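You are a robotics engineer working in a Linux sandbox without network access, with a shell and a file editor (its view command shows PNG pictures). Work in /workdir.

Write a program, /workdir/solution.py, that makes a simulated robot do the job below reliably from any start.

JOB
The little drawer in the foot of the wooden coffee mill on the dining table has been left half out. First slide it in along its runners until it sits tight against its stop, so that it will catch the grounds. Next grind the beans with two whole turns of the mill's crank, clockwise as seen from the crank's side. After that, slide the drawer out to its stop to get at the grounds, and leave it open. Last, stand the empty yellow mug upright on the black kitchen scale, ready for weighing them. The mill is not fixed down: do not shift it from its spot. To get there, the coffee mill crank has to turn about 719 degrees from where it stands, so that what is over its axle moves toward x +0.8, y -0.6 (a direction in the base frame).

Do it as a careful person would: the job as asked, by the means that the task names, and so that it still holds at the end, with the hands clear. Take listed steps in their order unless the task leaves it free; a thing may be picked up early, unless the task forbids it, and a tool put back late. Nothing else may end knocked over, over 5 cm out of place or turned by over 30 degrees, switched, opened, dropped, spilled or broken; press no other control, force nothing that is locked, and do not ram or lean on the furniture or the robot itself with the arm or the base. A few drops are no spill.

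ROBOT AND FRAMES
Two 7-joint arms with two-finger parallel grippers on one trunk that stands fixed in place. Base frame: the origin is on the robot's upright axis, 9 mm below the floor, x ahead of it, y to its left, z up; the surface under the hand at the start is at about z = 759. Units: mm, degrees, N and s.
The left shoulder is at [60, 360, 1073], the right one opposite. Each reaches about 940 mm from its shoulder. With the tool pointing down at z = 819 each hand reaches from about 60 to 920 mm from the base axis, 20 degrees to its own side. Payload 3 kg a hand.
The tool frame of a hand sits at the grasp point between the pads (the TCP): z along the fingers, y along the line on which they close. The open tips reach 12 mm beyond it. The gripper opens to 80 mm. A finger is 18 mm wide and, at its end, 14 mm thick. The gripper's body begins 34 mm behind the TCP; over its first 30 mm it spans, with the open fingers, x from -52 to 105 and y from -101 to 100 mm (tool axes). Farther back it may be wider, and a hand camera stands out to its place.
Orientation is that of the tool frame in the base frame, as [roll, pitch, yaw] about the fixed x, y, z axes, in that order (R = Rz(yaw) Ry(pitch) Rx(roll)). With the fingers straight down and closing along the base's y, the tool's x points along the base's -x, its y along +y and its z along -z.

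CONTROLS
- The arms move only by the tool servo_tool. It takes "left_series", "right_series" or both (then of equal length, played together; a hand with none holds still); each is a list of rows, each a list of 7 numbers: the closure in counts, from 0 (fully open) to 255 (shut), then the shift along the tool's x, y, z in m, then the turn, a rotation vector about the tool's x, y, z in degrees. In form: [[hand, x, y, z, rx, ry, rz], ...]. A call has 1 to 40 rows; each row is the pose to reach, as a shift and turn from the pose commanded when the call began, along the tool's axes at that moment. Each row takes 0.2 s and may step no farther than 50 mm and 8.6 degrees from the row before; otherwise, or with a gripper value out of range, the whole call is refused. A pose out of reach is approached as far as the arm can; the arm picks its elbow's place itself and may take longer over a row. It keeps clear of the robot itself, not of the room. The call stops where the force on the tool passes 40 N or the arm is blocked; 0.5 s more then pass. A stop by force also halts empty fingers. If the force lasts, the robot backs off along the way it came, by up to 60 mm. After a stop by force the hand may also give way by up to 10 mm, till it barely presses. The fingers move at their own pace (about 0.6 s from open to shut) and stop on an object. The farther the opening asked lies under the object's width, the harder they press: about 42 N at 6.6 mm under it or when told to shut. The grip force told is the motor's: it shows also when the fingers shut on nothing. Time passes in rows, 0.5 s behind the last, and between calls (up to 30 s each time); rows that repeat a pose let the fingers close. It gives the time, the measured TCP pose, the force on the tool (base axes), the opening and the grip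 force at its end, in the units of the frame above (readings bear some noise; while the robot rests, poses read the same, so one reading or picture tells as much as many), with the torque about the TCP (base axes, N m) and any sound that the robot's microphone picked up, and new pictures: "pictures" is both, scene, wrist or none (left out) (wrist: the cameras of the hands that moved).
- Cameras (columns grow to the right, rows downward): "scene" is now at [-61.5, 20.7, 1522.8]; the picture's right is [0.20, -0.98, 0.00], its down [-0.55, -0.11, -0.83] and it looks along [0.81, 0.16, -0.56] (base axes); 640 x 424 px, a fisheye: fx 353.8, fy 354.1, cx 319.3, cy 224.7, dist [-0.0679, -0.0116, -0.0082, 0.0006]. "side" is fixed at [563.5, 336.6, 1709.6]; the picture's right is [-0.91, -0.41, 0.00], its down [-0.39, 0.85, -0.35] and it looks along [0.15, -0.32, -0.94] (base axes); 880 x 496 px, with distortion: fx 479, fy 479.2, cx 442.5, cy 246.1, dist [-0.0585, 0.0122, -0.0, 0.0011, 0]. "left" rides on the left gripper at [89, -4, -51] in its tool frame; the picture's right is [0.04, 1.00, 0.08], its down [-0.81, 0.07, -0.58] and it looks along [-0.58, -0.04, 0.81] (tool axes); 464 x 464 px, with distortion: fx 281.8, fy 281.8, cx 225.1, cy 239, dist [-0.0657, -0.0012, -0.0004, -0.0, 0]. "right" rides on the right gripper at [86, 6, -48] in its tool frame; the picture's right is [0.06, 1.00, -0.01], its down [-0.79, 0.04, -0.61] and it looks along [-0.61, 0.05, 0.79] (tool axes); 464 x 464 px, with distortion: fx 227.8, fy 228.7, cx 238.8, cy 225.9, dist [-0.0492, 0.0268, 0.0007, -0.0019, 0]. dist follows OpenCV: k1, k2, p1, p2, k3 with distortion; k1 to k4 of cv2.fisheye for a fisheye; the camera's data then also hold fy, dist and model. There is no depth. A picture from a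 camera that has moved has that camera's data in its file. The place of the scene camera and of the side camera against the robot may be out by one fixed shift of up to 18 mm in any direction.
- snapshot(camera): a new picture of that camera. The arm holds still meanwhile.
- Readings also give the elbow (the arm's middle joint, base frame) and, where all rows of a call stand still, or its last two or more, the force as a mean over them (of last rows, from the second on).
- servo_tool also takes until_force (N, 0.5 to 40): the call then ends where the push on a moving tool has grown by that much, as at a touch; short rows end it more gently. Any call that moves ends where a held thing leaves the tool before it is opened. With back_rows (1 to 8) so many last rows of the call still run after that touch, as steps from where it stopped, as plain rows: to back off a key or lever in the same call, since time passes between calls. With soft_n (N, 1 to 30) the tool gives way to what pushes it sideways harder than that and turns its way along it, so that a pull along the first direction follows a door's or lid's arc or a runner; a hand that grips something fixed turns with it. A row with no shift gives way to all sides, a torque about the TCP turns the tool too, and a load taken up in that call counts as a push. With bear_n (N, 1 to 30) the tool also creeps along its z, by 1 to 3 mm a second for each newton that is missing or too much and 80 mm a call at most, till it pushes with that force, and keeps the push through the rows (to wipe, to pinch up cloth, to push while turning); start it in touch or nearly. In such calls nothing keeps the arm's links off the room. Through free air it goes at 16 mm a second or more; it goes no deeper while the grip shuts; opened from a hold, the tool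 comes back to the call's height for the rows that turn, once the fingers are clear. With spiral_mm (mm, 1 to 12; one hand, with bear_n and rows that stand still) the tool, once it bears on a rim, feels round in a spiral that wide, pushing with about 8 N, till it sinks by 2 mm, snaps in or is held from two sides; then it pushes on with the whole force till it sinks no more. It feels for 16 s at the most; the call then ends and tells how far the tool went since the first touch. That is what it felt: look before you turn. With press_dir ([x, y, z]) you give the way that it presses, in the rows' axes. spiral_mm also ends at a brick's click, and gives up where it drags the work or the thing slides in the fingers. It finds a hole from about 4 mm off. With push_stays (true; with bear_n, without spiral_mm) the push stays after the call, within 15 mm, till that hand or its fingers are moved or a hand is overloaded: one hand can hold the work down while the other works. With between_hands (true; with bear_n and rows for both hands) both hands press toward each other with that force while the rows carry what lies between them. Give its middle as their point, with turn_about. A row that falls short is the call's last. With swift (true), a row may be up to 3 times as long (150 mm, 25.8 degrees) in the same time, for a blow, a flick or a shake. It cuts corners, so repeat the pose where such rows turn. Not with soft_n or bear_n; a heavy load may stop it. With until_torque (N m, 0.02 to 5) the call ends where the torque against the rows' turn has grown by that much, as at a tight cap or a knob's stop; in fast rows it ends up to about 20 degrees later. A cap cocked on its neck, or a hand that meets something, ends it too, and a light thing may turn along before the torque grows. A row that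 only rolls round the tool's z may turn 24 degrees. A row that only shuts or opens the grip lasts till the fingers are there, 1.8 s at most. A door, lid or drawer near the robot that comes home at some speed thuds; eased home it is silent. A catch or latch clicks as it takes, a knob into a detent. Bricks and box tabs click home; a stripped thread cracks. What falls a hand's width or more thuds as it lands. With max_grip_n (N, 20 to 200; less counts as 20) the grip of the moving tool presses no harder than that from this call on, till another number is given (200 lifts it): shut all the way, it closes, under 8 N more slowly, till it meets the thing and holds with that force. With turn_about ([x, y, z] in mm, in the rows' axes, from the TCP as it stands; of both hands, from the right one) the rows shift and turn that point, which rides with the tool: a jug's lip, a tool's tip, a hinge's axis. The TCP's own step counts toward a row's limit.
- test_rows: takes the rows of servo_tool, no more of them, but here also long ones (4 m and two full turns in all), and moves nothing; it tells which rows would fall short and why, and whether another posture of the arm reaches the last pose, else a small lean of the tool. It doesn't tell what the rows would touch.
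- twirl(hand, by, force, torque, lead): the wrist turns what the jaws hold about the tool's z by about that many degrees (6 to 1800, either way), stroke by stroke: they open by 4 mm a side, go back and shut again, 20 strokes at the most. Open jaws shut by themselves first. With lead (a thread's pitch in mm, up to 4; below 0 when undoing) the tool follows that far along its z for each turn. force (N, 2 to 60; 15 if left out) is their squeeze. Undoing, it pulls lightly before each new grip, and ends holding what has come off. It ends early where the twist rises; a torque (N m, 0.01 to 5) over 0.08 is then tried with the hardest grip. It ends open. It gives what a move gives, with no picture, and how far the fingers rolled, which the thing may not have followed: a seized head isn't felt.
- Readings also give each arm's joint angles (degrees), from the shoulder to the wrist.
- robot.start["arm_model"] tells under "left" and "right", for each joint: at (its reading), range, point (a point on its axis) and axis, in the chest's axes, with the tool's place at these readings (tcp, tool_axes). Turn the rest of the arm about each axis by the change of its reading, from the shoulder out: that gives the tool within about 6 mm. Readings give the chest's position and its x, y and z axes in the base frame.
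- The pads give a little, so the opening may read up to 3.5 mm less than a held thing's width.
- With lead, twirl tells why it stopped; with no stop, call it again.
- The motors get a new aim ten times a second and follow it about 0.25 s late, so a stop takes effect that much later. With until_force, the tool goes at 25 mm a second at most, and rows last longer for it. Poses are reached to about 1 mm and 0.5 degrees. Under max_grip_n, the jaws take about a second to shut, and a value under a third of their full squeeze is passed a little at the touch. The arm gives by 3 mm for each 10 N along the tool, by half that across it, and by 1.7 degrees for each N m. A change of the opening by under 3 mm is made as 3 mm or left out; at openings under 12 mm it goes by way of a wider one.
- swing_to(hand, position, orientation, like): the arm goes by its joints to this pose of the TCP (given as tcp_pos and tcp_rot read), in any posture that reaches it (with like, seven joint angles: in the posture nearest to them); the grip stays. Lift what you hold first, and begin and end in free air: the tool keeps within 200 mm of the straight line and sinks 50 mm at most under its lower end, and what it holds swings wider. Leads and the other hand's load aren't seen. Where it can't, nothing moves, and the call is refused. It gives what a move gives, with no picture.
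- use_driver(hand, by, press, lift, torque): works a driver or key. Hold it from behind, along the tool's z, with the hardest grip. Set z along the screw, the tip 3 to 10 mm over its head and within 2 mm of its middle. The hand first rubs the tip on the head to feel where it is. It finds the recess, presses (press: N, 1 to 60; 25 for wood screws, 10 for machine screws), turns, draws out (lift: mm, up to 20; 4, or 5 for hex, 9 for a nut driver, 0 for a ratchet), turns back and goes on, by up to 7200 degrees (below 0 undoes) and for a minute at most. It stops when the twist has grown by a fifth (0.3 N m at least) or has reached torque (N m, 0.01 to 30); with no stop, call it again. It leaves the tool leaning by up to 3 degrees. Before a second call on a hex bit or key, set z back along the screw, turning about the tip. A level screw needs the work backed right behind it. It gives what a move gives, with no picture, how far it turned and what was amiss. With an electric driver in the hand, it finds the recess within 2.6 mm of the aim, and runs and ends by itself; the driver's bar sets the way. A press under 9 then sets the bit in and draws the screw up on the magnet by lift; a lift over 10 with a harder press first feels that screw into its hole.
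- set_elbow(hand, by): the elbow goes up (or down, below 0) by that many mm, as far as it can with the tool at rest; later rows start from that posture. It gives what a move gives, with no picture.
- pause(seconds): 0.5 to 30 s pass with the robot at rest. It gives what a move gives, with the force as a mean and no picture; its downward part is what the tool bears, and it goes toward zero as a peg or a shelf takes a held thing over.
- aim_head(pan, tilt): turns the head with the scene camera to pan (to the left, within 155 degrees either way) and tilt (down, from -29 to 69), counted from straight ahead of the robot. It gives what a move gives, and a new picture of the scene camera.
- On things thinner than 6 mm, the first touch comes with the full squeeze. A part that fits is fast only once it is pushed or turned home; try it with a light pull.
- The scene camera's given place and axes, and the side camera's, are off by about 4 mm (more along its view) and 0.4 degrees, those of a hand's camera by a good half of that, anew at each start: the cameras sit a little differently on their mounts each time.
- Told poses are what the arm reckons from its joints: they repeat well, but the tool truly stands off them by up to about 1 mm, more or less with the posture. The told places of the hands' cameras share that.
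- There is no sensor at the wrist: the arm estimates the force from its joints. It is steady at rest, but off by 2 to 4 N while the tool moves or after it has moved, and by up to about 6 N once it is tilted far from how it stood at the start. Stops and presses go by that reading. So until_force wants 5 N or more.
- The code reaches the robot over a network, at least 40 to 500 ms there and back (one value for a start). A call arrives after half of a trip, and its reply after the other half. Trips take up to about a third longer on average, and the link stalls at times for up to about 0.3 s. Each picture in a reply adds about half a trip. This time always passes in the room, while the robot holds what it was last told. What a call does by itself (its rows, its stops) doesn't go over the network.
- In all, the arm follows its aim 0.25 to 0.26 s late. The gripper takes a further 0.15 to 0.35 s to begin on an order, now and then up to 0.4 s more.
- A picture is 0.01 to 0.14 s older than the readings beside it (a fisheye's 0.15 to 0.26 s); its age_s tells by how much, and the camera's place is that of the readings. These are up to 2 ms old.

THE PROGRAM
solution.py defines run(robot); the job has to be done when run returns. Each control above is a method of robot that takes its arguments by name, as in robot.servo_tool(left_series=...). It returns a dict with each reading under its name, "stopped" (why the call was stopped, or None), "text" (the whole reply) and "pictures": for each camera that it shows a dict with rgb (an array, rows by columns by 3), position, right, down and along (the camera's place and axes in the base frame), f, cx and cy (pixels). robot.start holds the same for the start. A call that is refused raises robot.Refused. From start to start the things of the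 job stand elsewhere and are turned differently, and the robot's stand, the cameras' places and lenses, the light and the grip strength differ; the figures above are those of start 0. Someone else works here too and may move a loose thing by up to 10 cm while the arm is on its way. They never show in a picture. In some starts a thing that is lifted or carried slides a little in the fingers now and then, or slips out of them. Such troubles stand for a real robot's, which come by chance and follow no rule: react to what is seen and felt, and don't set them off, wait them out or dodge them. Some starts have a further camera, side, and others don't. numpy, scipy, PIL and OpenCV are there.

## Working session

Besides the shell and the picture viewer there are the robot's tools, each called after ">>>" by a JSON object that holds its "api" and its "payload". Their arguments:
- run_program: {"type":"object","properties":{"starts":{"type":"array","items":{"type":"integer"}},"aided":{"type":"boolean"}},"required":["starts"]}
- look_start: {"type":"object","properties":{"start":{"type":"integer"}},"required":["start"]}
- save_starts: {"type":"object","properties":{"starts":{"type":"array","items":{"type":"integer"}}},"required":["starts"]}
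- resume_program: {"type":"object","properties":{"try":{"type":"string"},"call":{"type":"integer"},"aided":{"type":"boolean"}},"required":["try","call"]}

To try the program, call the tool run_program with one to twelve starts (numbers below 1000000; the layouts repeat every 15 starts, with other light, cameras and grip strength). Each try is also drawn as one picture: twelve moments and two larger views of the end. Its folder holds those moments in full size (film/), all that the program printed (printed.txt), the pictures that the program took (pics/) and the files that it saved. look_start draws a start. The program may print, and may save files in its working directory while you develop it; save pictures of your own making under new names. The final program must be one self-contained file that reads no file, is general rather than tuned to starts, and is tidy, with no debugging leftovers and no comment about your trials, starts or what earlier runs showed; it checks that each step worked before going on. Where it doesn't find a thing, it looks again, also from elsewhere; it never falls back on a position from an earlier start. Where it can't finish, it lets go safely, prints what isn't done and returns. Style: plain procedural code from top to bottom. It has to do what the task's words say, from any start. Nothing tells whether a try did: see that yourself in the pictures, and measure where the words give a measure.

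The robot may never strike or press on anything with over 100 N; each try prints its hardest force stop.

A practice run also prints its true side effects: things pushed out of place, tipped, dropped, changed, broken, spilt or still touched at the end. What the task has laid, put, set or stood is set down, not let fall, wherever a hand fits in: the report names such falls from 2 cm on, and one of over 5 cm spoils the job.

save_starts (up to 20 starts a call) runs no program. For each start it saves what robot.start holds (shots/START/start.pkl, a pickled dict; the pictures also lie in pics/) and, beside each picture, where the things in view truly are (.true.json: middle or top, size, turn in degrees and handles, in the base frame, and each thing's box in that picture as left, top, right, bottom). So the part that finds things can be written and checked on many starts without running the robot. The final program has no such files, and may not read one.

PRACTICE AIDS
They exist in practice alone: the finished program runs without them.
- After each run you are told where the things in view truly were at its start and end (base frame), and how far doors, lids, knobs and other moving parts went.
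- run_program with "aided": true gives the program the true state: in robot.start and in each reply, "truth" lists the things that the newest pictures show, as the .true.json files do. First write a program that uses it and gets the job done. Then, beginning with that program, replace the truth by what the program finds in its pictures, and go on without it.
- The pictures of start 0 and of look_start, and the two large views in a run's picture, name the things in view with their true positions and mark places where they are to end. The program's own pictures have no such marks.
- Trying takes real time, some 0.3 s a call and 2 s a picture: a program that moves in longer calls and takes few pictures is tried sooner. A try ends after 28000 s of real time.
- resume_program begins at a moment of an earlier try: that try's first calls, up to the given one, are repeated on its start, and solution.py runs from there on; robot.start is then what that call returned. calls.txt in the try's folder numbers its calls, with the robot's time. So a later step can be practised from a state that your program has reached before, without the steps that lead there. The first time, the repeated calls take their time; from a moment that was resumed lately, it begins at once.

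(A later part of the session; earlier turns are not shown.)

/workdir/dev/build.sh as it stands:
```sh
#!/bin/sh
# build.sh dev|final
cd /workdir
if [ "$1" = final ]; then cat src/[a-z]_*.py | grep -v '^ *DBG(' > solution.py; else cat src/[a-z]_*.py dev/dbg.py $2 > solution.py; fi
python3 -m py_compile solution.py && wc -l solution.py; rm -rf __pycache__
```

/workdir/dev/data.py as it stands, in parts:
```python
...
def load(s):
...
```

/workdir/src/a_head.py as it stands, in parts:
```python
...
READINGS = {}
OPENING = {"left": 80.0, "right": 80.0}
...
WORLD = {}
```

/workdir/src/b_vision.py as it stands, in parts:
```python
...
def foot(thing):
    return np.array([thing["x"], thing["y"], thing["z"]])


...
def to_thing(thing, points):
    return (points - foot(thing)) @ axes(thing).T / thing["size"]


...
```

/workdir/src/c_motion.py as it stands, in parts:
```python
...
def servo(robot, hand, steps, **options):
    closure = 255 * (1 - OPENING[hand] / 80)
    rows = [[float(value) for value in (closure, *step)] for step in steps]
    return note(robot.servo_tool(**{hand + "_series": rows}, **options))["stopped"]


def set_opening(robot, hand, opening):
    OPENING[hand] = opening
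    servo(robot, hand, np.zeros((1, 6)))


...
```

>>> {"api": "run_program", "payload": {"starts": [30,33,34,38,40,41,42,43,44,31,37,32], "aided": true}}

```text
start 30: the program ran to its end; ended at 386 s after 202 calls; force stops 0; side effects: none; picture: runs/014_start30/film.png
truly, at the start (base frame, mm): coffee mill drawer middle [780.0, 60.0, 787.0], slid to 30.0 (shut 0.0, open 65.0); coffee mill crank middle [793.0, -40.0, 853.0], turned to 1.4 degrees (shut 0.0, open 360.0); mug middle [750.0, -273.0, 805.0], turned 160.0 degrees; kitchen scale pan top [745.0, 318.0, 777.0], turned -102.0 degrees; kitchen scale tare button middle [632.0, 286.0, 778.0], slid to -0.0 (shut 0.0, open 2.0); kitchen scale middle [728.0, 322.0, 768.0], turned -102.0 degrees; chess knight middle [780.0, -467.0, 798.0], turned -144.0 degrees; chess rook middle [743.0, -494.0, 795.0], turned -144.0 degrees; chess bishop middle [816.0, -441.0, 801.0], turned -144.0 degrees; chess queen middle [852.0, -414.0, 805.0], turned -144.0 degrees; chess king middle [888.0, -387.0, 808.0], turned -144.0 degrees; chess pawn middle [806.0, -504.0, 792.0], turned 126.0 degrees; chess pawn middle [770.0, -530.0, 792.0], turned 126.0 degrees; chess pawn middle [843.0, -477.0, 792.0], turned 126.0 degrees; coffee mill middle [810.0, 36.0, 845.0], turned -129.0 degrees; chess pawn middle [879.0, -450.0, 792.0], turned 126.0 degrees
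truly, at the end (base frame, mm): coffee mill drawer middle [753.0, 82.0, 787.0], slid to 65.0 (shut 0.0, open 65.0); coffee mill crank middle [793.0, -40.0, 851.0], turned to 724.4 degrees (shut 0.0, open 360.0); mug middle [725.0, 325.0, 823.0], turned 155.0 degrees; kitchen scale pan top [745.0, 318.0, 777.0], turned -102.0 degrees; kitchen scale tare button middle [632.0, 286.0, 778.0], slid to -0.0 (shut 0.0, open 2.0); chess rook middle [743.0, -494.0, 795.0], turned -144.0 degrees; chess pawn middle [770.0, -530.0, 792.0], turned 126.0 degrees
truly, parts that move: coffee mill drawer slides from 0 (shut) to 65 (open) mm: 30 at the start, -0 to 65 on the way, 65 at the end; coffee mill crank turns from 0 (shut) to 360 (open) degrees: 1.4 at the start, 1.4 to 724.4 on the way, 724.4 at the end; kitchen scale tare button slides from 0 (shut) to 2 (open) mm: -0 at the start, -0 to -0 on the way, -0 at the end; spray bottle trigger turns from 0 (shut) to 20 (open) degrees: -0 at the start, -0 to -0 on the way, -0 at the end
Done: shut the drawer
Done: turn the crank twice
Done: open the drawer
Done: stand the mug on the scale
Done: check that the drawer is open

start 33: the program ran to its end; ended at 381 s after 198 calls; force stops 0; side effects: none; picture: runs/014_start33/film.png
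truly, at the start (base frame, mm): coffee mill drawer middle [774.0, 34.0, 774.0], slid to 34.2 (shut 0.0, open 65.0); coffee mill crank middle [781.0, -69.0, 840.0], turned to 1.4 degrees (shut 0.0, open 360.0); mug middle [698.0, -197.0, 792.0], turned 112.0 degrees; kitchen scale pan top [771.0, 297.0, 764.0], turned -84.0 degrees; kitchen scale tare button middle [673.0, 232.0, 765.0], slid to -0.0 (shut 0.0, open 2.0); kitchen scale middle [753.0, 295.0, 755.0], turned -84.0 degrees; coffee mill middle [804.0, 5.0, 832.0], turned -134.0 degrees; chess rook middle [782.0, -512.0, 782.0], turned -157.0 degrees; chess knight middle [823.0, -494.0, 785.0], turned -157.0 degrees; chess bishop middle [864.0, -476.0, 788.0], turned -157.0 degrees; chess queen middle [906.0, -459.0, 792.0], turned -157.0 degrees; chess pawn middle [800.0, -554.0, 779.0], turned 113.0 degrees; chess pawn middle [841.0, -536.0, 779.0], turned 113.0 degrees; chess king middle [947.0, -441.0, 795.0], turned -157.0 degrees; chess pawn middle [882.0, -518.0, 779.0], turned 113.0 degrees; teaspoon middle [981.0, -205.0, 753.0], turned 50.0 degrees
truly, at the end (base frame, mm): coffee mill drawer middle [751.0, 55.0, 774.0], slid to 65.0 (shut 0.0, open 65.0); coffee mill crank middle [780.0, -70.0, 837.0], turned to 726.1 degrees (shut 0.0, open 360.0); mug middle [766.0, 312.0, 810.0], turned 108.0 degrees; kitchen scale pan top [771.0, 297.0, 764.0], turned -84.0 degrees
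truly, parts that move: coffee mill drawer slides from 0 (shut) to 65 (open) mm: 34.2 at the start, -0 to 65 on the way, 65 at the end; coffee mill crank turns from 0 (shut) to 360 (open) degrees: 1.4 at the start, 1.4 to 726.1 on the way, 726.1 at the end; kitchen scale tare button slides from 0 (shut) to 2 (open) mm: -0 at the start, -0 to -0 on the way, -0 at the end; spray bottle trigger turns from 0 (shut) to 20 (open) degrees: -0 at the start, -0 to -0 on the way, -0 at the end
Done: shut the drawer
Done: turn the crank twice
Done: open the drawer
Done: stand the mug on the scale
Done: check that the drawer is open

start 34: the program ran to its end; ended at 477 s after 203 calls; force stops 0; side effects: none; picture: runs/014_start34/film.png
truly, at the start (base frame, mm): coffee mill drawer middle [731.0, 19.0, 784.0], slid to 30.0 (shut 0.0, open 65.0); coffee mill crank middle [729.0, -82.0, 850.0], turned to 1.4 degrees (shut 0.0, open 360.0); mug middle [809.0, -279.0, 802.0], turned -152.0 degrees; kitchen scale pan top [746.0, 293.0, 774.0], turned -81.0 degrees; kitchen scale tare button middle [652.0, 223.0, 775.0], slid to -0.0 (shut 0.0, open 2.0); kitchen scale middle [729.0, 290.0, 765.0], turned -81.0 degrees; coffee mill middle [757.0, -10.0, 842.0], turned -137.0 degrees; spray bottle trigger middle [908.0, 431.0, 981.0], turned to -0.0 degrees (shut 0.0, open 20.0); chess rook middle [682.0, -483.0, 792.0], turned -170.0 degrees; chess knight middle [726.0, -475.0, 795.0], turned -170.0 degrees; spray bottle middle [872.0, 438.0, 891.0], turned 169.0 degrees; chess bishop middle [771.0, -468.0, 798.0], turned -170.0 degrees; chess pawn middle [690.0, -527.0, 789.0], turned 100.0 degrees
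truly, at the end (base frame, mm): coffee mill drawer middle [707.0, 44.0, 784.0], slid to 65.0 (shut 0.0, open 65.0); coffee mill crank middle [730.0, -82.0, 848.0], turned to 725.8 degrees (shut 0.0, open 360.0); mug middle [730.0, 288.0, 820.0], turned -154.0 degrees; kitchen scale pan top [746.0, 293.0, 774.0], turned -81.0 degrees; chess rook middle [682.0, -483.0, 792.0], turned -170.0 degrees; chess pawn middle [690.0, -527.0, 789.0], turned 100.0 degrees; chess knight middle [726.0, -475.0, 795.0], turned -170.0 degrees; chess pawn middle [734.0, -520.0, 789.0], turned 100.0 degrees; chess bishop middle [771.0, -468.0, 798.0], turned -170.0 degrees
truly, parts that move: coffee mill drawer slides from 0 (shut) to 65 (open) mm: 30 at the start, -0 to 65 on the way, 65 at the end; coffee mill crank turns from 0 (shut) to 360 (open) degrees: 1.4 at the start, 1.4 to 725.8 on the way, 725.8 at the end; kitchen scale tare button slides from 0 (shut) to 2 (open) mm: -0 at the start, -0 to -0 on the way, -0 at the end; spray bottle trigger turns from 0 (shut) to 20 (open) degrees: -0 at the start, -0 to -0 on the way, -0 at the end
Done: shut the drawer
Done: turn the crank twice
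Done: open the drawer
Done: stand the mug on the scale
Done: check that the drawer is open

start 38: the program ran to its end; ended at 380 s after 199 calls; force stops 0; side effects: none; picture: runs/014_start38/film.png
truly, at the start (base frame, mm): coffee mill drawer middle [739.0, 66.0, 771.0], slid to 25.8 (shut 0.0, open 65.0); coffee mill crank middle [740.0, -32.0, 838.0], turned to 1.4 degrees (shut 0.0, open 360.0); mug middle [825.0, -146.0, 789.0], turned 42.0 degrees; kitchen scale pan top [727.0, 350.0, 761.0], turned -106.0 degrees; kitchen scale tare button middle [612.0, 325.0, 762.0], slid to -0.0 (shut 0.0, open 2.0); kitchen scale middle [710.0, 355.0, 752.0], turned -106.0 degrees; chess queen middle [758.0, -430.0, 789.0], turned -138.0 degrees; chess bishop middle [725.0, -461.0, 785.0], turned -138.0 degrees; chess king middle [792.0, -400.0, 792.0], turned -138.0 degrees; chess knight middle [692.0, -491.0, 782.0], turned -138.0 degrees; chess bishop middle [825.0, -370.0, 785.0], turned -138.0 degrees; chess rook middle [658.0, -521.0, 779.0], turned -138.0 degrees; chess knight middle [859.0, -340.0, 782.0], turned -138.0 degrees; chess pawn middle [789.0, -464.0, 776.0], turned 132.0 degrees; chess pawn middle [755.0, -494.0, 776.0], turned 132.0 degrees; chess pawn middle [822.0, -434.0, 776.0], turned 132.0 degrees
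truly, at the end (base frame, mm): coffee mill drawer middle [712.0, 93.0, 771.0], slid to 65.0 (shut 0.0, open 65.0); coffee mill crank middle [740.0, -32.0, 834.0], turned to 727.2 degrees (shut 0.0, open 360.0); mug middle [735.0, 364.0, 807.0], turned 45.0 degrees; kitchen scale pan top [727.0, 350.0, 761.0], turned -106.0 degrees; chess rook middle [658.0, -521.0, 779.0], turned -138.0 degrees; chess knight middle [692.0, -491.0, 782.0], turned -138.0 degrees; kitchen scale tare button middle [612.0, 325.0, 762.0], slid to -0.0 (shut 0.0, open 2.0); chess pawn middle [688.0, -554.0, 776.0], turned 132.0 degrees; chess bishop middle [725.0, -461.0, 785.0], turned -138.0 degrees; chess pawn middle [722.0, -524.0, 776.0], turned 132.0 degrees; chess queen middle [758.0, -430.0, 789.0], turned -138.0 degrees; chess pawn middle [755.0, -494.0, 776.0], turned 132.0 degrees; kitchen scale middle [710.0, 355.0, 752.0], turned -106.0 degrees
truly, parts that move: coffee mill drawer slides from 0 (shut) to 65 (open) mm: 25.8 at the start, -0 to 65 on the way, 65 at the end; coffee mill crank turns from 0 (shut) to 360 (open) degrees: 1.4 at the start, 1.4 to 727.2 on the way, 727.2 at the end; kitchen scale tare button slides from 0 (shut) to 2 (open) mm: -0 at the start, -0 to -0 on the way, -0 at the end; spray bottle trigger turns from 0 (shut) to 20 (open) degrees: -0 at the start, -0 to -0 on the way, -0 at the end
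Done: shut the drawer
Done: turn the crank twice
Done: open the drawer
Done: stand the mug on the scale
Done: check that the drawer is open

start 40: the program ran to its end; ended at 406 s after 181 calls; force stops 0; side effects: none; picture: runs/014_start40/film.png
truly, at the start (base frame, mm): coffee mill drawer middle [787.0, 60.0, 781.0], slid to 31.9 (shut 0.0, open 65.0); coffee mill crank middle [799.0, -41.0, 848.0], turned to 1.4 degrees (shut 0.0, open 360.0); mug middle [668.0, -234.0, 800.0], turned 124.0 degrees; kitchen scale pan top [770.0, 331.0, 772.0], turned -103.0 degrees; kitchen scale tare button middle [656.0, 301.0, 773.0], slid to -0.0 (shut 0.0, open 2.0); kitchen scale middle [752.0, 335.0, 763.0], turned -103.0 degrees; chess rook middle [780.0, -454.0, 790.0], turned -173.0 degrees; coffee mill middle [818.0, 34.0, 839.0], turned -131.0 degrees; chess knight middle [824.0, -449.0, 793.0], turned -173.0 degrees; chess pawn middle [785.0, -498.0, 787.0], turned 97.0 degrees; chess bishop middle [869.0, -444.0, 796.0], turned -173.0 degrees; chess pawn middle [829.0, -493.0, 787.0], turned 97.0 degrees; chess queen middle [914.0, -438.0, 800.0], turned -173.0 degrees; chess pawn middle [874.0, -488.0, 787.0], turned 97.0 degrees
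truly, at the end (base frame, mm): coffee mill drawer middle [763.0, 81.0, 781.0], slid to 64.9 (shut 0.0, open 65.0); coffee mill crank middle [799.0, -42.0, 845.0], turned to 726.5 degrees (shut 0.0, open 360.0); mug middle [757.0, 343.0, 818.0], turned 123.0 degrees; kitchen scale pan top [770.0, 331.0, 772.0], turned -103.0 degrees
truly, parts that move: coffee mill drawer slides from 0 (shut) to 65 (open) mm: 31.9 at the start, 0 to 64.9 on the way, 64.9 at the end; coffee mill crank turns from 0 (shut) to 360 (open) degrees: 1.4 at the start, 1.4 to 726.5 on the way, 726.5 at the end; kitchen scale tare button slides from 0 (shut) to 2 (open) mm: -0 at the start, -0 to -0 on the way, -0 at the end; spray bottle trigger turns from 0 (shut) to 20 (open) degrees: -0 at the start, -0 to -0 on the way, -0 at the end
Done: shut the drawer
Done: turn the crank twice
Done: open the drawer
Done: stand the mug on the scale
Done: check that the drawer is open

start 41: the program ran to its end; ended at 404 s after 206 calls; force stops 0; side effects: none; picture: runs/014_start41/film.png
truly, at the start (base frame, mm): coffee mill drawer middle [751.0, 60.0, 771.0], slid to 30.0 (shut 0.0, open 65.0); coffee mill crank middle [761.0, -40.0, 838.0], turned to 1.4 degrees (shut 0.0, open 360.0); mug middle [842.0, -146.0, 790.0], turned 72.0 degrees; kitchen scale pan top [721.0, 332.0, 762.0], turned -93.0 degrees; kitchen scale tare button middle [614.0, 283.0, 763.0], slid to -0.0 (shut 0.0, open 2.0); kitchen scale middle [703.0, 333.0, 753.0], turned -93.0 degrees; spray bottle trigger middle [901.0, 465.0, 969.0], turned to -0.0 degrees (shut 0.0, open 20.0); coffee mill middle [780.0, 35.0, 829.0], turned -131.0 degrees; spray bottle middle [871.0, 486.0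, 878.0], turned 146.0 degrees; chess rook middle [771.0, -445.0, 780.0], turned -161.0 degrees; chess knight middle [813.0, -430.0, 783.0], turned -161.0 degrees; chess pawn middle [786.0, -487.0, 777.0], turned 109.0 degrees
truly, at the end (base frame, mm): coffee mill drawer middle [725.0, 83.0, 771.0], slid to 65.0 (shut 0.0, open 65.0); coffee mill crank middle [761.0, -40.0, 835.0], turned to 726.0 degrees (shut 0.0, open 360.0); mug middle [721.0, 351.0, 808.0], turned 75.0 degrees
truly, parts that move: coffee mill drawer slides from 0 (shut) to 65 (open) mm: 30 at the start, -0 to 65 on the way, 65 at the end; coffee mill crank turns from 0 (shut) to 360 (open) degrees: 1.4 at the start, 1.4 to 726 on the way, 726 at the end; kitchen scale tare button slides from 0 (shut) to 2 (open) mm: -0 at the start, -0 to -0 on the way, -0 at the end; spray bottle trigger turns from 0 (shut) to 20 (open) degrees: -0 at the start, -0 to -0 on the way, -0 at the end
Done: shut the drawer
Done: turn the crank twice
Done: open the drawer
Done: stand the mug on the scale
Done: check that the drawer is open

start 42: the program ran to its end; ended at 400 s after 189 calls; force stops 0; side effects: none; picture: runs/014_start42/film.png
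truly, at the start (base frame, mm): coffee mill drawer middle [805.0, 70.0, 768.0], slid to 34.0 (shut 0.0, open 65.0); coffee mill crank middle [822.0, -32.0, 835.0], turned to 1.4 degrees (shut 0.0, open 360.0); mug middle [841.0, -281.0, 786.0], turned -137.0 degrees; kitchen scale pan top [768.0, 336.0, 758.0], turned -92.0 degrees; kitchen scale tare button middle [662.0, 286.0, 759.0], slid to -0.0 (shut 0.0, open 2.0); kitchen scale middle [750.0, 337.0, 749.0], turned -92.0 degrees; chess rook middle [851.0, -413.0, 776.0], turned -171.0 degrees; coffee mill middle [838.0, 44.0, 826.0], turned -129.0 degrees; chess knight middle [895.0, -405.0, 779.0], turned -171.0 degrees; chess pawn middle [858.0, -457.0, 773.0], turned 99.0 degrees
truly, at the end (base frame, mm): coffee mill drawer middle [781.0, 90.0, 768.0], slid to 65.0 (shut 0.0, open 65.0); coffee mill crank middle [822.0, -32.0, 832.0], turned to 725.1 degrees (shut 0.0, open 360.0); mug middle [760.0, 327.0, 804.0], turned -133.0 degrees; kitchen scale pan top [768.0, 336.0, 758.0], turned -92.0 degrees; kitchen scale tare button middle [662.0, 286.0, 759.0], slid to -0.0 (shut 0.0, open 2.0)
truly, parts that move: coffee mill drawer slides from 0 (shut) to 65 (open) mm: 34 at the start, 0 to 65 on the way, 65 at the end; coffee mill crank turns from 0 (shut) to 360 (open) degrees: 1.4 at the start, 1.4 to 725.1 on the way, 725.1 at the end; kitchen scale tare button slides from 0 (shut) to 2 (open) mm: -0 at the start, -0 to -0 on the way, -0 at the end; spray bottle trigger turns from 0 (shut) to 20 (open) degrees: -0 at the start, -0 to -0 on the way, -0 at the end
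Done: shut the drawer
Done: turn the crank twice
Done: open the drawer
Done: stand the mug on the scale
Done: check that the drawer is open

start 43: the program ran to its end; ended at 467 s after 209 calls; force stops 0; side effects: none; picture: runs/014_start43/film.png
truly, at the start (base frame, mm): coffee mill drawer middle [818.0, 17.0, 786.0], slid to 30.0 (shut 0.0, open 65.0); coffee mill crank middle [819.0, -83.0, 853.0], turned to 1.4 degrees (shut 0.0, open 360.0); mug middle [688.0, -195.0, 805.0], turned 84.0 degrees; kitchen scale pan top [819.0, 298.0, 777.0], turned -107.0 degrees; kitchen scale tare button middle [703.0, 276.0, 778.0], slid to -0.0 (shut 0.0, open 2.0); kitchen scale middle [801.0, 303.0, 768.0], turned -107.0 degrees; coffee mill middle [845.0, -10.0, 844.0], turned -136.0 degrees; chess queen middle [852.0, -489.0, 805.0], turned -145.0 degrees; chess bishop middle [815.0, -515.0, 801.0], turned -145.0 degrees; spray bottle trigger middle [949.0, 476.0, 984.0], turned to -0.0 degrees (shut 0.0, open 20.0); chess king middle [889.0, -464.0, 808.0], turned -145.0 degrees; chess knight middle [777.0, -540.0, 798.0], turned -145.0 degrees; chess rook middle [740.0, -566.0, 795.0], turned -145.0 degrees; chess bishop middle [926.0, -438.0, 801.0], turned -145.0 degrees; chess knight middle [963.0, -413.0, 798.0], turned -145.0 degrees
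truly, at the end (base frame, mm): coffee mill drawer middle [794.0, 42.0, 786.0], slid to 65.0 (shut 0.0, open 65.0); coffee mill crank middle [819.0, -84.0, 851.0], turned to 724.8 degrees (shut 0.0, open 360.0); mug middle [820.0, 312.0, 823.0], turned 78.0 degrees; kitchen scale pan top [819.0, 298.0, 777.0], turned -107.0 degrees; chess rook middle [740.0, -566.0, 795.0], turned -145.0 degrees
truly, parts that move: coffee mill drawer slides from 0 (shut) to 65 (open) mm: 30 at the start, -0 to 65 on the way, 65 at the end; coffee mill crank turns from 0 (shut) to 360 (open) degrees: 1.4 at the start, 1.4 to 724.8 on the way, 724.8 at the end; kitchen scale tare button slides from 0 (shut) to 2 (open) mm: -0 at the start, -0 to -0 on the way, -0 at the end; spray bottle trigger turns from 0 (shut) to 20 (open) degrees: -0 at the start, -0 to -0 on the way, -0 at the end
Done: shut the drawer
Done: turn the crank twice
Done: open the drawer
Done: stand the mug on the scale
Done: check that the drawer is open

start 44: the program ran to its end; ended at 428 s after 209 calls; force stops 0; side effects: none; picture: runs/014_start44/film.png
truly, at the start (base frame, mm): coffee mill drawer middle [763.0, 73.0, 777.0], slid to 31.8 (shut 0.0, open 65.0); coffee mill crank middle [776.0, -28.0, 843.0], turned to 1.4 degrees (shut 0.0, open 360.0); mug middle [867.0, -217.0, 795.0], turned 110.0 degrees; kitchen scale pan top [737.0, 355.0, 767.0], turned -68.0 degrees; kitchen scale tare button middle [661.0, 265.0, 768.0], slid to -0.0 (shut 0.0, open 2.0); kitchen scale middle [720.0, 348.0, 758.0], turned -68.0 degrees; coffee mill middle [794.0, 48.0, 835.0], turned -129.0 degrees; chess rook middle [757.0, -468.0, 785.0], turned -156.0 degrees; chess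 knight middle [798.0, -450.0, 788.0], turned -156.0 degrees; spray bottle trigger middle [867.0, 563.0, 975.0], turned to -0.0 degrees (shut 0.0, open 20.0); chess bishop middle [839.0, -431.0, 791.0], turned -156.0 degrees
truly, at the end (base frame, mm): coffee mill drawer middle [737.0, 94.0, 777.0], slid to 65.0 (shut 0.0, open 65.0); coffee mill crank middle [776.0, -28.0, 841.0], turned to 725.5 degrees (shut 0.0, open 360.0); mug middle [736.0, 360.0, 813.0], turned 100.0 degrees; kitchen scale pan top [737.0, 355.0, 767.0], turned -68.0 degrees; chess rook middle [757.0, -468.0, 785.0], turned -156.0 degrees; spray bottle trigger middle [867.0, 563.0, 975.0], turned to -0.0 degrees (shut 0.0, open 20.0); kitchen scale tare button middle [661.0, 265.0, 768.0], slid to -0.0 (shut 0.0, open 2.0)
truly, parts that move: coffee mill drawer slides from 0 (shut) to 65 (open) mm: 31.8 at the start, -0 to 65 on the way, 65 at the end; coffee mill crank turns from 0 (shut) to 360 (open) degrees: 1.4 at the start, 1.4 to 725.5 on the way, 725.5 at the end; kitchen scale tare button slides from 0 (shut) to 2 (open) mm: -0 at the start, -0 to -0 on the way, -0 at the end; spray bottle trigger turns from 0 (shut) to 20 (open) degrees: -0 at the start, -0 to -0 on the way, -0 at the end
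Done: shut the drawer
Done: turn the crank twice
Done: open the drawer
Done: stand the mug on the scale
Done: check that the drawer is open

start 31: the program ran to its end; ended at 385 s after 198 calls; force stops 0; side effects: none; picture: runs/014_start31/film.png
truly, at the start (base frame, mm): coffee mill drawer middle [805.0, 79.0, 768.0], slid to 30.0 (shut 0.0, open 65.0); coffee mill crank middle [815.0, -22.0, 835.0], turned to 1.4 degrees (shut 0.0, open 360.0); mug middle [647.0, -15.0, 787.0], turned -23.0 degrees; kitchen scale pan top [772.0, 366.0, 759.0], turned -67.0 degrees; kitchen scale tare button middle [698.0, 275.0, 760.0], slid to -0.0 (shut 0.0, open 2.0); kitchen scale middle [755.0, 359.0, 750.0], turned -67.0 degrees
truly, at the end (base frame, mm): coffee mill drawer middle [778.0, 100.0, 768.0], slid to 65.0 (shut 0.0, open 65.0); coffee mill crank middle [815.0, -23.0, 832.0], turned to 725.8 degrees (shut 0.0, open 360.0); mug middle [787.0, 353.0, 805.0], turned -28.0 degrees; kitchen scale pan top [772.0, 366.0, 759.0], turned -67.0 degrees; chess rook middle [727.0, -513.0, 777.0], turned -148.0 degrees
truly, parts that move: coffee mill drawer slides from 0 (shut) to 65 (open) mm: 30 at the start, 0 to 65 on the way, 65 at the end; coffee mill crank turns from 0 (shut) to 360 (open) degrees: 1.4 at the start, 1.4 to 725.8 on the way, 725.8 at the end; kitchen scale tare button slides from 0 (shut) to 2 (open) mm: -0 at the start, -0 to -0 on the way, -0 at the end; spray bottle trigger turns from 0 (shut) to 20 (open) degrees: -0 at the start, -0 to -0 on the way, -0 at the end
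Done: shut the drawer
Done: turn the crank twice
Done: open the drawer
Done: stand the mug on the scale
Done: check that the drawer is open

start 37: the program ran to its end; ended at 476 s after 223 calls; force stops 0; side effects: none; picture: runs/014_start37/film.png
truly, at the start (base frame, mm): coffee mill drawer middle [775.0, 52.0, 782.0], slid to 30.0 (shut 0.0, open 65.0); coffee mill crank middle [785.0, -48.0, 848.0], turned to 1.4 degrees (shut 0.0, open 360.0); mug middle [812.0, -119.0, 800.0], turned 179.0 degrees; kitchen scale pan top [752.0, 333.0, 772.0], turned -101.0 degrees; kitchen scale tare button middle [640.0, 298.0, 773.0], slid to -0.0 (shut 0.0, open 2.0); kitchen scale middle [734.0, 336.0, 763.0], turned -101.0 degrees; coffee mill middle [804.0, 27.0, 840.0], turned -130.0 degrees; spray bottle trigger middle [932.0, 481.0, 979.0], turned to -0.0 degrees (shut 0.0, open 20.0)
truly, at the end (base frame, mm): coffee mill drawer middle [748.0, 75.0, 782.0], slid to 65.0 (shut 0.0, open 65.0); coffee mill crank middle [785.0, -48.0, 844.0], turned to 727.2 degrees (shut 0.0, open 360.0); mug middle [732.0, 333.0, 818.0], turned 172.0 degrees; kitchen scale pan top [752.0, 333.0, 772.0], turned -101.0 degrees; kitchen scale tare button middle [640.0, 298.0, 773.0], slid to -0.0 (shut 0.0, open 2.0)
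truly, parts that move: coffee mill drawer slides from 0 (shut) to 65 (open) mm: 30 at the start, -0 to 65 on the way, 65 at the end; coffee mill crank turns from 0 (shut) to 360 (open) degrees: 1.4 at the start, 1.4 to 727.2 on the way, 727.2 at the end; kitchen scale tare button slides from 0 (shut) to 2 (open) mm: -0 at the start, -0 to -0 on the way, -0 at the end; spray bottle trigger turns from 0 (shut) to 20 (open) degrees: -0 at the start, -0 to -0 on the way, -0 at the end
Done: shut the drawer
Done: turn the crank twice
Done: open the drawer
Done: stand the mug on the scale
Done: check that the drawer is open

start 32: the program ran to its end; ended at 478 s after 221 calls; force stops 0; side effects: none; picture: runs/014_start32/film.png
truly, at the start (base frame, mm): coffee mill drawer middle [738.0, -89.0, 776.0], slid to 28.2 (shut 0.0, open 65.0); coffee mill crank middle [730.0, -189.0, 843.0], turned to 1.4 degrees (shut 0.0, open 360.0); mug middle [688.0, -366.0, 794.0], turned -123.0 degrees; kitchen scale pan top [765.0, 174.0, 766.0], turned -95.0 degrees; chess rook middle [662.0, -619.0, 784.0], turned -166.0 degrees; chess knight middle [706.0, -609.0, 787.0], turned -166.0 degrees; chess bishop middle [750.0, -598.0, 790.0], turned -166.0 degrees; kitchen scale tare button middle [656.0, 128.0, 767.0], slid to -0.0 (shut 0.0, open 2.0); chess queen middle [793.0, -587.0, 794.0], turned -166.0 degrees; chess pawn middle [673.0, -663.0, 781.0], turned 104.0 degrees; chess pawn middle [717.0, -652.0, 781.0], turned 104.0 degrees; coffee mill middle [762.0, -118.0, 834.0], turned -141.0 degrees; chess pawn middle [760.0, -641.0, 781.0], turned 104.0 degrees; chess king middle [837.0, -576.0, 797.0], turned -166.0 degrees; chess pawn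 middle [804.0, -631.0, 781.0], turned 104.0 degrees; kitchen scale middle [747.0, 175.0, 757.0], turned -95.0 degrees
truly, at the end (base frame, mm): coffee mill drawer middle [715.0, -61.0, 776.0], slid to 65.0 (shut 0.0, open 65.0); coffee mill crank middle [730.0, -189.0, 840.0], turned to 725.5 degrees (shut 0.0, open 360.0); mug middle [758.0, 161.0, 812.0], turned -117.0 degrees; kitchen scale pan top [765.0, 174.0, 766.0], turned -95.0 degrees; chess rook middle [662.0, -619.0, 784.0], turned -166.0 degrees; chess knight middle [706.0, -609.0, 787.0], turned -166.0 degrees; chess pawn middle [673.0, -663.0, 781.0], turned 104.0 degrees
truly, parts that move: coffee mill drawer slides from 0 (shut) to 65 (open) mm: 28.2 at the start, -0 to 65 on the way, 65 at the end; coffee mill crank turns from 0 (shut) to 360 (open) degrees: 1.4 at the start, 1.4 to 725.5 on the way, 725.5 at the end; kitchen scale tare button slides from 0 (shut) to 2 (open) mm: -0 at the start, -0 to -0 on the way, -0 at the end; spray bottle trigger turns from 0 (shut) to 20 (open) degrees: -0 at the start, -0 to -0 on the way, -0 at the end
Done: shut the drawer
Done: turn the crank twice
Done: open the drawer
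Done: stand the mug on the scale
Done: check that the drawer is open
```

```bash
cd /workdir; for d in runs/014_*; do echo == $d; grep -E '!!|TROUBLE|pinched|carried|down|plan |way room' $d/log.txt | cut -c1-110 | sed 's/stopped in row/r/' | tr '\n' '|'; echo; done
```

```text
== runs/014_start30
289s plan right 6 az 7 tilt 0 [  4. -37.  73.] [656. -90. 759.]|304s plan right 9 az -22 tilt 0 [-14. -34.  73.] [670. -76. 759.]|321s pinched 4.6 37.1 [-2.  1.  1.]|321s way room 39|327s carried None 4.4|332s down r 20  [0.5 0.6 0.5] 4.4|344s plan left 10 az -36 tilt 0 [-22. -30.  74.] [745. 319. 777.]|356s pinched 5.7 36.5 [-1.  0.  2.]|356s way room 32|364s carried None 5.7|369s down r 20  [ 0.2 -0.6  1.3] 5.7|
== runs/014_start31
54s plan right 25 az 32 tilt 0 [-20.  32.  75.] [ 694. -227.  741.]|67s pinched 4.5 37.7 [-1. -0.  1.]|67s way room 68|73s carried None 4.5|77s down r 20  [-0.5 -0.2  1.1] 4.5|336s plan left 40 az -58 tilt 24 [-32. -20.  81.] [773. 366. 756.]|351s pinched 5.9 37.9 [-1.  1.  3.]|351s way room 25|363s carried None 5.9|368s down r 20  [0.5 0.4 1.7] 5.9|
== runs/014_start32
57s plan right 27 az 16 tilt 0 [-10.  36.  73.] [ 565. -356.  749.]|72s pinched 5.9 24.4 [0. 1. 4.]|72s way room 48|77s carried None 5.5|82s down r 19  [1.  1.  3.7] 5.5|355s plan right 5 az 0 tilt 0 [-0. 38. 74.] [ 592. -160.  749.]|372s pinched 5.5 24.2 [ 2. -1.  4.]|372s way room 52|378s carried None 5.5|383s down r 21  [ 0.3 -0.2  1.4] 5.5|396s plan left 14 az 1 tilt 0 [-1. 38. 74.] [764. 174. 767.]|410s pinched 5.5 24.0 [-2.  0.  3.]|410s way room 26|415s !! left r 5 (left hand): the held thing left the tool; the commanded pose is now the measure|415s carried r 5 (left hand): the held thing left the tool; the commanded pose is now the measure|434s plan left 11 az -26 tilt 0 [17.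 34. 75.] [764. 174. 767.]|446s pinched 5.9 24.4 [0. 1. 2.]|446s way room 33|454s carried None 5.9|460s down r 21  [0.  0.7 1.5] 5.9|
== runs/014_start33
55s plan right 19 az 13 tilt 0 [  8. -36.  73.] [ 636. -263.  746.]|70s pinched 5.3 25.3 [-0.  1.  0.]|70s way room 85|73s carried None 5.1|78s down r 20  [ 0.4 -0.5  1.4] 5.1|333s plan left 33 az -77 tilt 16 [-36.  -8.  77.] [771. 296. 765.]|346s pinched 5.7 25.3 [-2.  1.  1.]|346s way room 22|358s carried None 5.5|363s down r 21  [ 0.6 -0.2  1.6] 5.7|
== runs/014_start34
381s plan right 6 az 7 tilt 0 [-4. 37. 74.] [ 631. -122.  756.]|399s pinched 5.2 44.4 [ 1. -2.  2.]|399s way room 19|406s carried None 5.2|410s down r 19  [0.3 0.8 0.9] 5.2|425s plan left 15 az 5 tilt 0 [-3. 38. 74.] [746. 294. 774.]|441s pinched 4.9 44.1 [0. 1. 4.]|441s way room 41|451s carried None 4.6|457s down r 21  [ 0.1 -0.2  1.7] 4.9|
== runs/014_start37
58s plan right 30 az -28 tilt 0 [-18. -33.  75.] [ 650. -239.  753.]|74s pinched 4.3 31.9 [-2.  1.  1.]|74s way room 27|80s carried None 4.3|84s down r 20  [ 0.3 -0.1  0.9] 4.3|368s plan left 31 az -46 tilt 16 [27. 27. 79.] [751. 333. 771.]|390s plan right 5 az 6 tilt 0 [-4. 37. 74.] [650. -99. 753.]|408s pinched 5.8 32.0 [ 2. -2. -1.]|408s way room 70|414s carried None 5.8|419s down r 20  [0.1 1.2 1.2] 5.8|431s plan left 13 az -23 tilt 0 [-15. -35.  74.] [752. 333. 771.]|444s pinched 5.8 32.0 [ 2. -2.  1.]|444s way room 43|454s carried None 5.8|459s down r 19  [0.  0.  1.7] 5.8|
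== runs/014_start38
53s plan right 17 az 15 tilt 0 [ 10. -36.  73.] [ 596. -252.  744.]|67s pinched 4.6 25.5 [-1.  0.  1.]|67s way room 61|72s carried None 4.4|77s down r 21  [0.4 0.3 0.7] 4.4|331s plan left 20 az -94 tilt 0 [-37.   3.  73.] [726. 350. 762.]|345s pinched 5.8 26.0 [ 1. -0.  3.]|345s way room 41|358s carried None 5.8|363s down r 20  [ 0.  -0.2  0.9] 5.8|
== runs/014_start40
350s plan left 40 az -60 tilt 24 [-32. -19.  80.] [769. 331. 772.]|367s pinched 5.7 31.2 [-0.  0. -1.]|367s way room 34|381s carried None 5.6|386s down r 20  [ 0.1 -0.1  2.2] 5.6|
== runs/014_start41
54s plan right 27 az -16 tilt 0 [-10. -36.  73.] [ 640. -273.  744.]|67s pinched 5.9 20.8 [-0.  0.  1.]|67s way room 65|73s carried None 5.7|78s down r 20  [0.4 0.3 1.5] 5.9|328s plan left 39 az -48 tilt 24 [-27. -25.  79.] [720. 333. 761.]|357s plan left 18 az -87 tilt 0 [-37.  -2.  73.] [720. 333. 761.]|371s pinched 5.4 21.3 [-1. -1.  3.]|371s way room 40|382s carried None 5.4|387s down r 20  [ 0.8 -0.4  1.2] 5.4|
== runs/014_start42
314s plan right 10 az 36 tilt 0 [-22.  30.  74.] [684. -55. 741.]|331s pinched 5.7 36.2 [ 1. -1.  4.]|331s way room 66|337s carried None 5.1|342s down r 17  [0.1 0.7 2.8] 5.1|354s plan left 13 az -3 tilt 0 [ 2. 38. 74.] [766. 337. 759.]|368s pinched 5.3 36.0 [-0. -1.  2.]|368s way room 30|377s carried None 4.6|380s down r 11  [ 0.8  1.3 15.2] 4.6|383s down r 7 ( [ 0.2  1.  14.3] 4.6|
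== runs/014_start43
62s plan right 27 az 13 tilt 0 [  8. -36.  73.] [ 663. -305.  760.]|77s pinched 5.7 37.6 [0. 1. 2.]|77s way room 118|81s carried None 5.7|86s down r 21  [ 0.  -0.3  1.2] 5.7|374s plan right 6 az 5 tilt 0 [  3. -38.  75.] [677. -53. 757.]|392s pinched 4.5 38.0 [-1.  0.  1.]|392s way room 56|398s carried None 4.5|404s down r 21  [ 0.7 -0.7  1.1] 4.5|418s plan left 9 az -34 tilt 0 [-21. -32.  76.] [818. 297. 775.]|432s pinched 5.7 38.0 [2. 1. 3.]|432s way room 34|441s carried None 5.7|446s down r 19  [0.  0.  2.1] 5.7|
== runs/014_start44
329s plan right 14 az -51 tilt 0 [-30. -24.  76.] [667. -80. 747.]|347s plan right 6 az 6 tilt 0 [  4. -38.  76.] [ 639. -108.  747.]|362s pinched 5.0 36.9 [-2.  2.  3.]|362s way room 79|368s carried None 5.0|372s down r 19  [0.5 0.  1.4] 4.8|384s plan left 12 az -39 tilt 0 [-24. -30.  75.] [736. 354. 765.]|397s pinched 6.0 37.4 [-2.  0.  2.]|397s way room 33|407s carried None 5.8|410s down r 11  [ 0.  -0.4 15.1] 6.0|412s down r 6 ( [ 0.7 -0.8 14.4] 6.0|
```

```bash
cd /workdir && cat > dev/moves.py <<'E'
import pickle,sys,glob,numpy as np
# true moves of things between looks
for d in sorted(glob.glob(f'/workdir/runs/{sys.argv[1]}')):
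    V=pickle.load(open(d+'/views.pkl','rb'));last={};o=[]
    for i,v in enumerate(V):
        for k,t in v[3].items():
            if not t: continue
            p=np.array([t['x'],t['y']])
            if k in last and np.linalg.norm(p-last[k])>4: o.append(f"{i}:{k}{np.round(last[k]).astype(int)}->{np.round(p).astype(int)}")
            last[k]=p
    print(d[-11:],*o)
E
python3 dev/moves.py '01[234]_*'
```

```text
/012_start1 12:mug[626  -6]->[ 691 -211] 15:mug[ 690 -210]->[1214 -199] 17:mug[1214 -199]->[ 690 -210] 23:mug[ 690 -210]->[1214 -199] 25:mug[1214 -199]->[ 690 -210] 31:mug[ 691 -209]->[773 369]
/012_start7 8:mug[ 831 -119]->[1185 -224] 12:mug[1185 -224]->[ 663 -254] 15:mug[ 663 -255]->[1185 -224] 17:mug[1185 -224]->[ 663 -255] 23:mug[ 663 -255]->[1185 -224] 25:mug[1185 -224]->[ 663 -255] 31:mug[ 666 -254]->[756 333]
/012_start9
/013_start2 10:mug[ 699 -350]->[ 653 -319] 11:mug[ 653 -319]->[ 630 -303] 13:mug[ 630 -303]->[ 566 -353] 36:mug[ 566 -353]->[ 596 -156] 39:mug[ 596 -156]->[764 178]
/013_start3 11:mug[ 705 -215]->[ 637 -266] 55:mug[ 637 -266]->[767 294]
/013_start5 31:mug[ 706 -282]->[681 -68] 34:mug[681 -68]->[787 339] 35:mug[787 339]->[788 333]
/013_start6 11:mug[ 641 -214]->[ 649 -302] 34:mug[ 649 -302]->[659 -88] 36:mug[659 -88]->[692 -41] 40:mug[692 -41]->[805 246]
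/013_start8 11:mug[ 811 -158]->[ 596 -255] 45:mug[ 596 -255]->[722 351]
/013_start9 11:mug[ 711 -356]->[ 632 -362] 34:mug[ 632 -362]->[ 647 -110] 37:mug[ 647 -110]->[830 207]
014_start30 30:mug[ 768 -280]->[ 808 -267] 31:mug[ 808 -267]->[ 857 -253] 33:mug[ 857 -253]->[670 -78] 36:mug[670 -78]->[743 317]
014_start31 11:mug[629  -7]->[ 692 -223] 35:mug[ 692 -223]->[771 361]
014_start32 11:mug[ 699 -350]->[ 565 -354] 34:mug[ 565 -354]->[ 594 -156] 37:mug[ 594 -156]->[588 -95] 40:mug[588 -95]->[766 177]
014_start33 11:mug[ 705 -215]->[ 638 -266] 35:mug[ 638 -266]->[771 294]
014_start34 36:mug[ 826 -270]->[ 630 -119] 39:mug[ 630 -119]->[746 296]
014_start37 11:mug[ 831 -119]->[ 648 -241] 34:mug[ 648 -241]->[ 659 -293] 37:mug[ 659 -293]->[649 -96] 40:mug[649 -96]->[751 331]
014_start38 11:mug[ 811 -159]->[ 596 -254] 35:mug[ 596 -254]->[722 350]
014_start40 32:mug[ 679 -250]->[768 327]
014_start41 11:mug[ 836 -165]->[ 638 -277] 34:mug[ 638 -277]->[ 650 -228] 35:mug[ 650 -228]->[ 659 -190] 38:mug[ 659 -190]->[717 332]
014_start42 31:mug[ 855 -268]->[686 -50] 34:mug[686 -50]->[771 339]
014_start43 11:mug[ 686 -214]->[ 663 -309] 34:mug[ 663 -309]->[679 -57] 37:mug[679 -57]->[817 294]
014_start44 32:mug[ 874 -235]->[ 813 -282] 35:mug[ 813 -282]->[ 641 -113] 38:mug[ 641 -113]->[736 350] 39:mug[736 350]->[739 341]
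```

```bash
cd /workdir && cat > dev/drop.py <<'E'

# ---- practice only: let the mug go over the scale's edge
shut_drawer=grind=open_drawer=leave_drawer_open=lambda robot:None
_follow=follow;_done=[]
def follow(robot,hand,points,turn=None,step=40.0,**o):
    if hand=='left' and len(points)>8 and not _done and step==20:
        _done.append(1)
        D=[6,12,18,26][int(robot.start['left_tcp_pos'][0]*10)%4]
        offset=(points[0]-foot(WORLD['mug']))*[1,1,0]
        fine=np.array([points[i]+(points[i+1]-points[i])*s for i in range(len(points)-1) for s in np.arange(0,1,.1)])
        own=abs(to_thing(WORLD['scale'],fine-offset)[:,:2])-(109,85)
        k=np.argmax(np.linalg.norm(np.maximum(own,0),axis=1)<D)
        _follow(robot,hand,list(points[:k//10])+[fine[k]],turn,step)
        OPENING[hand]=16;servo(robot,hand,np.zeros((1,6)));set_opening(robot,hand,0)
        print('dropped',D,READINGS['left_width'])
        return 'the held thing left the tool'
    return _follow(robot,hand,points,turn,step,**o)
E
dev/build.sh dev dev/drop.py
```

```text
1066 solution.py
```

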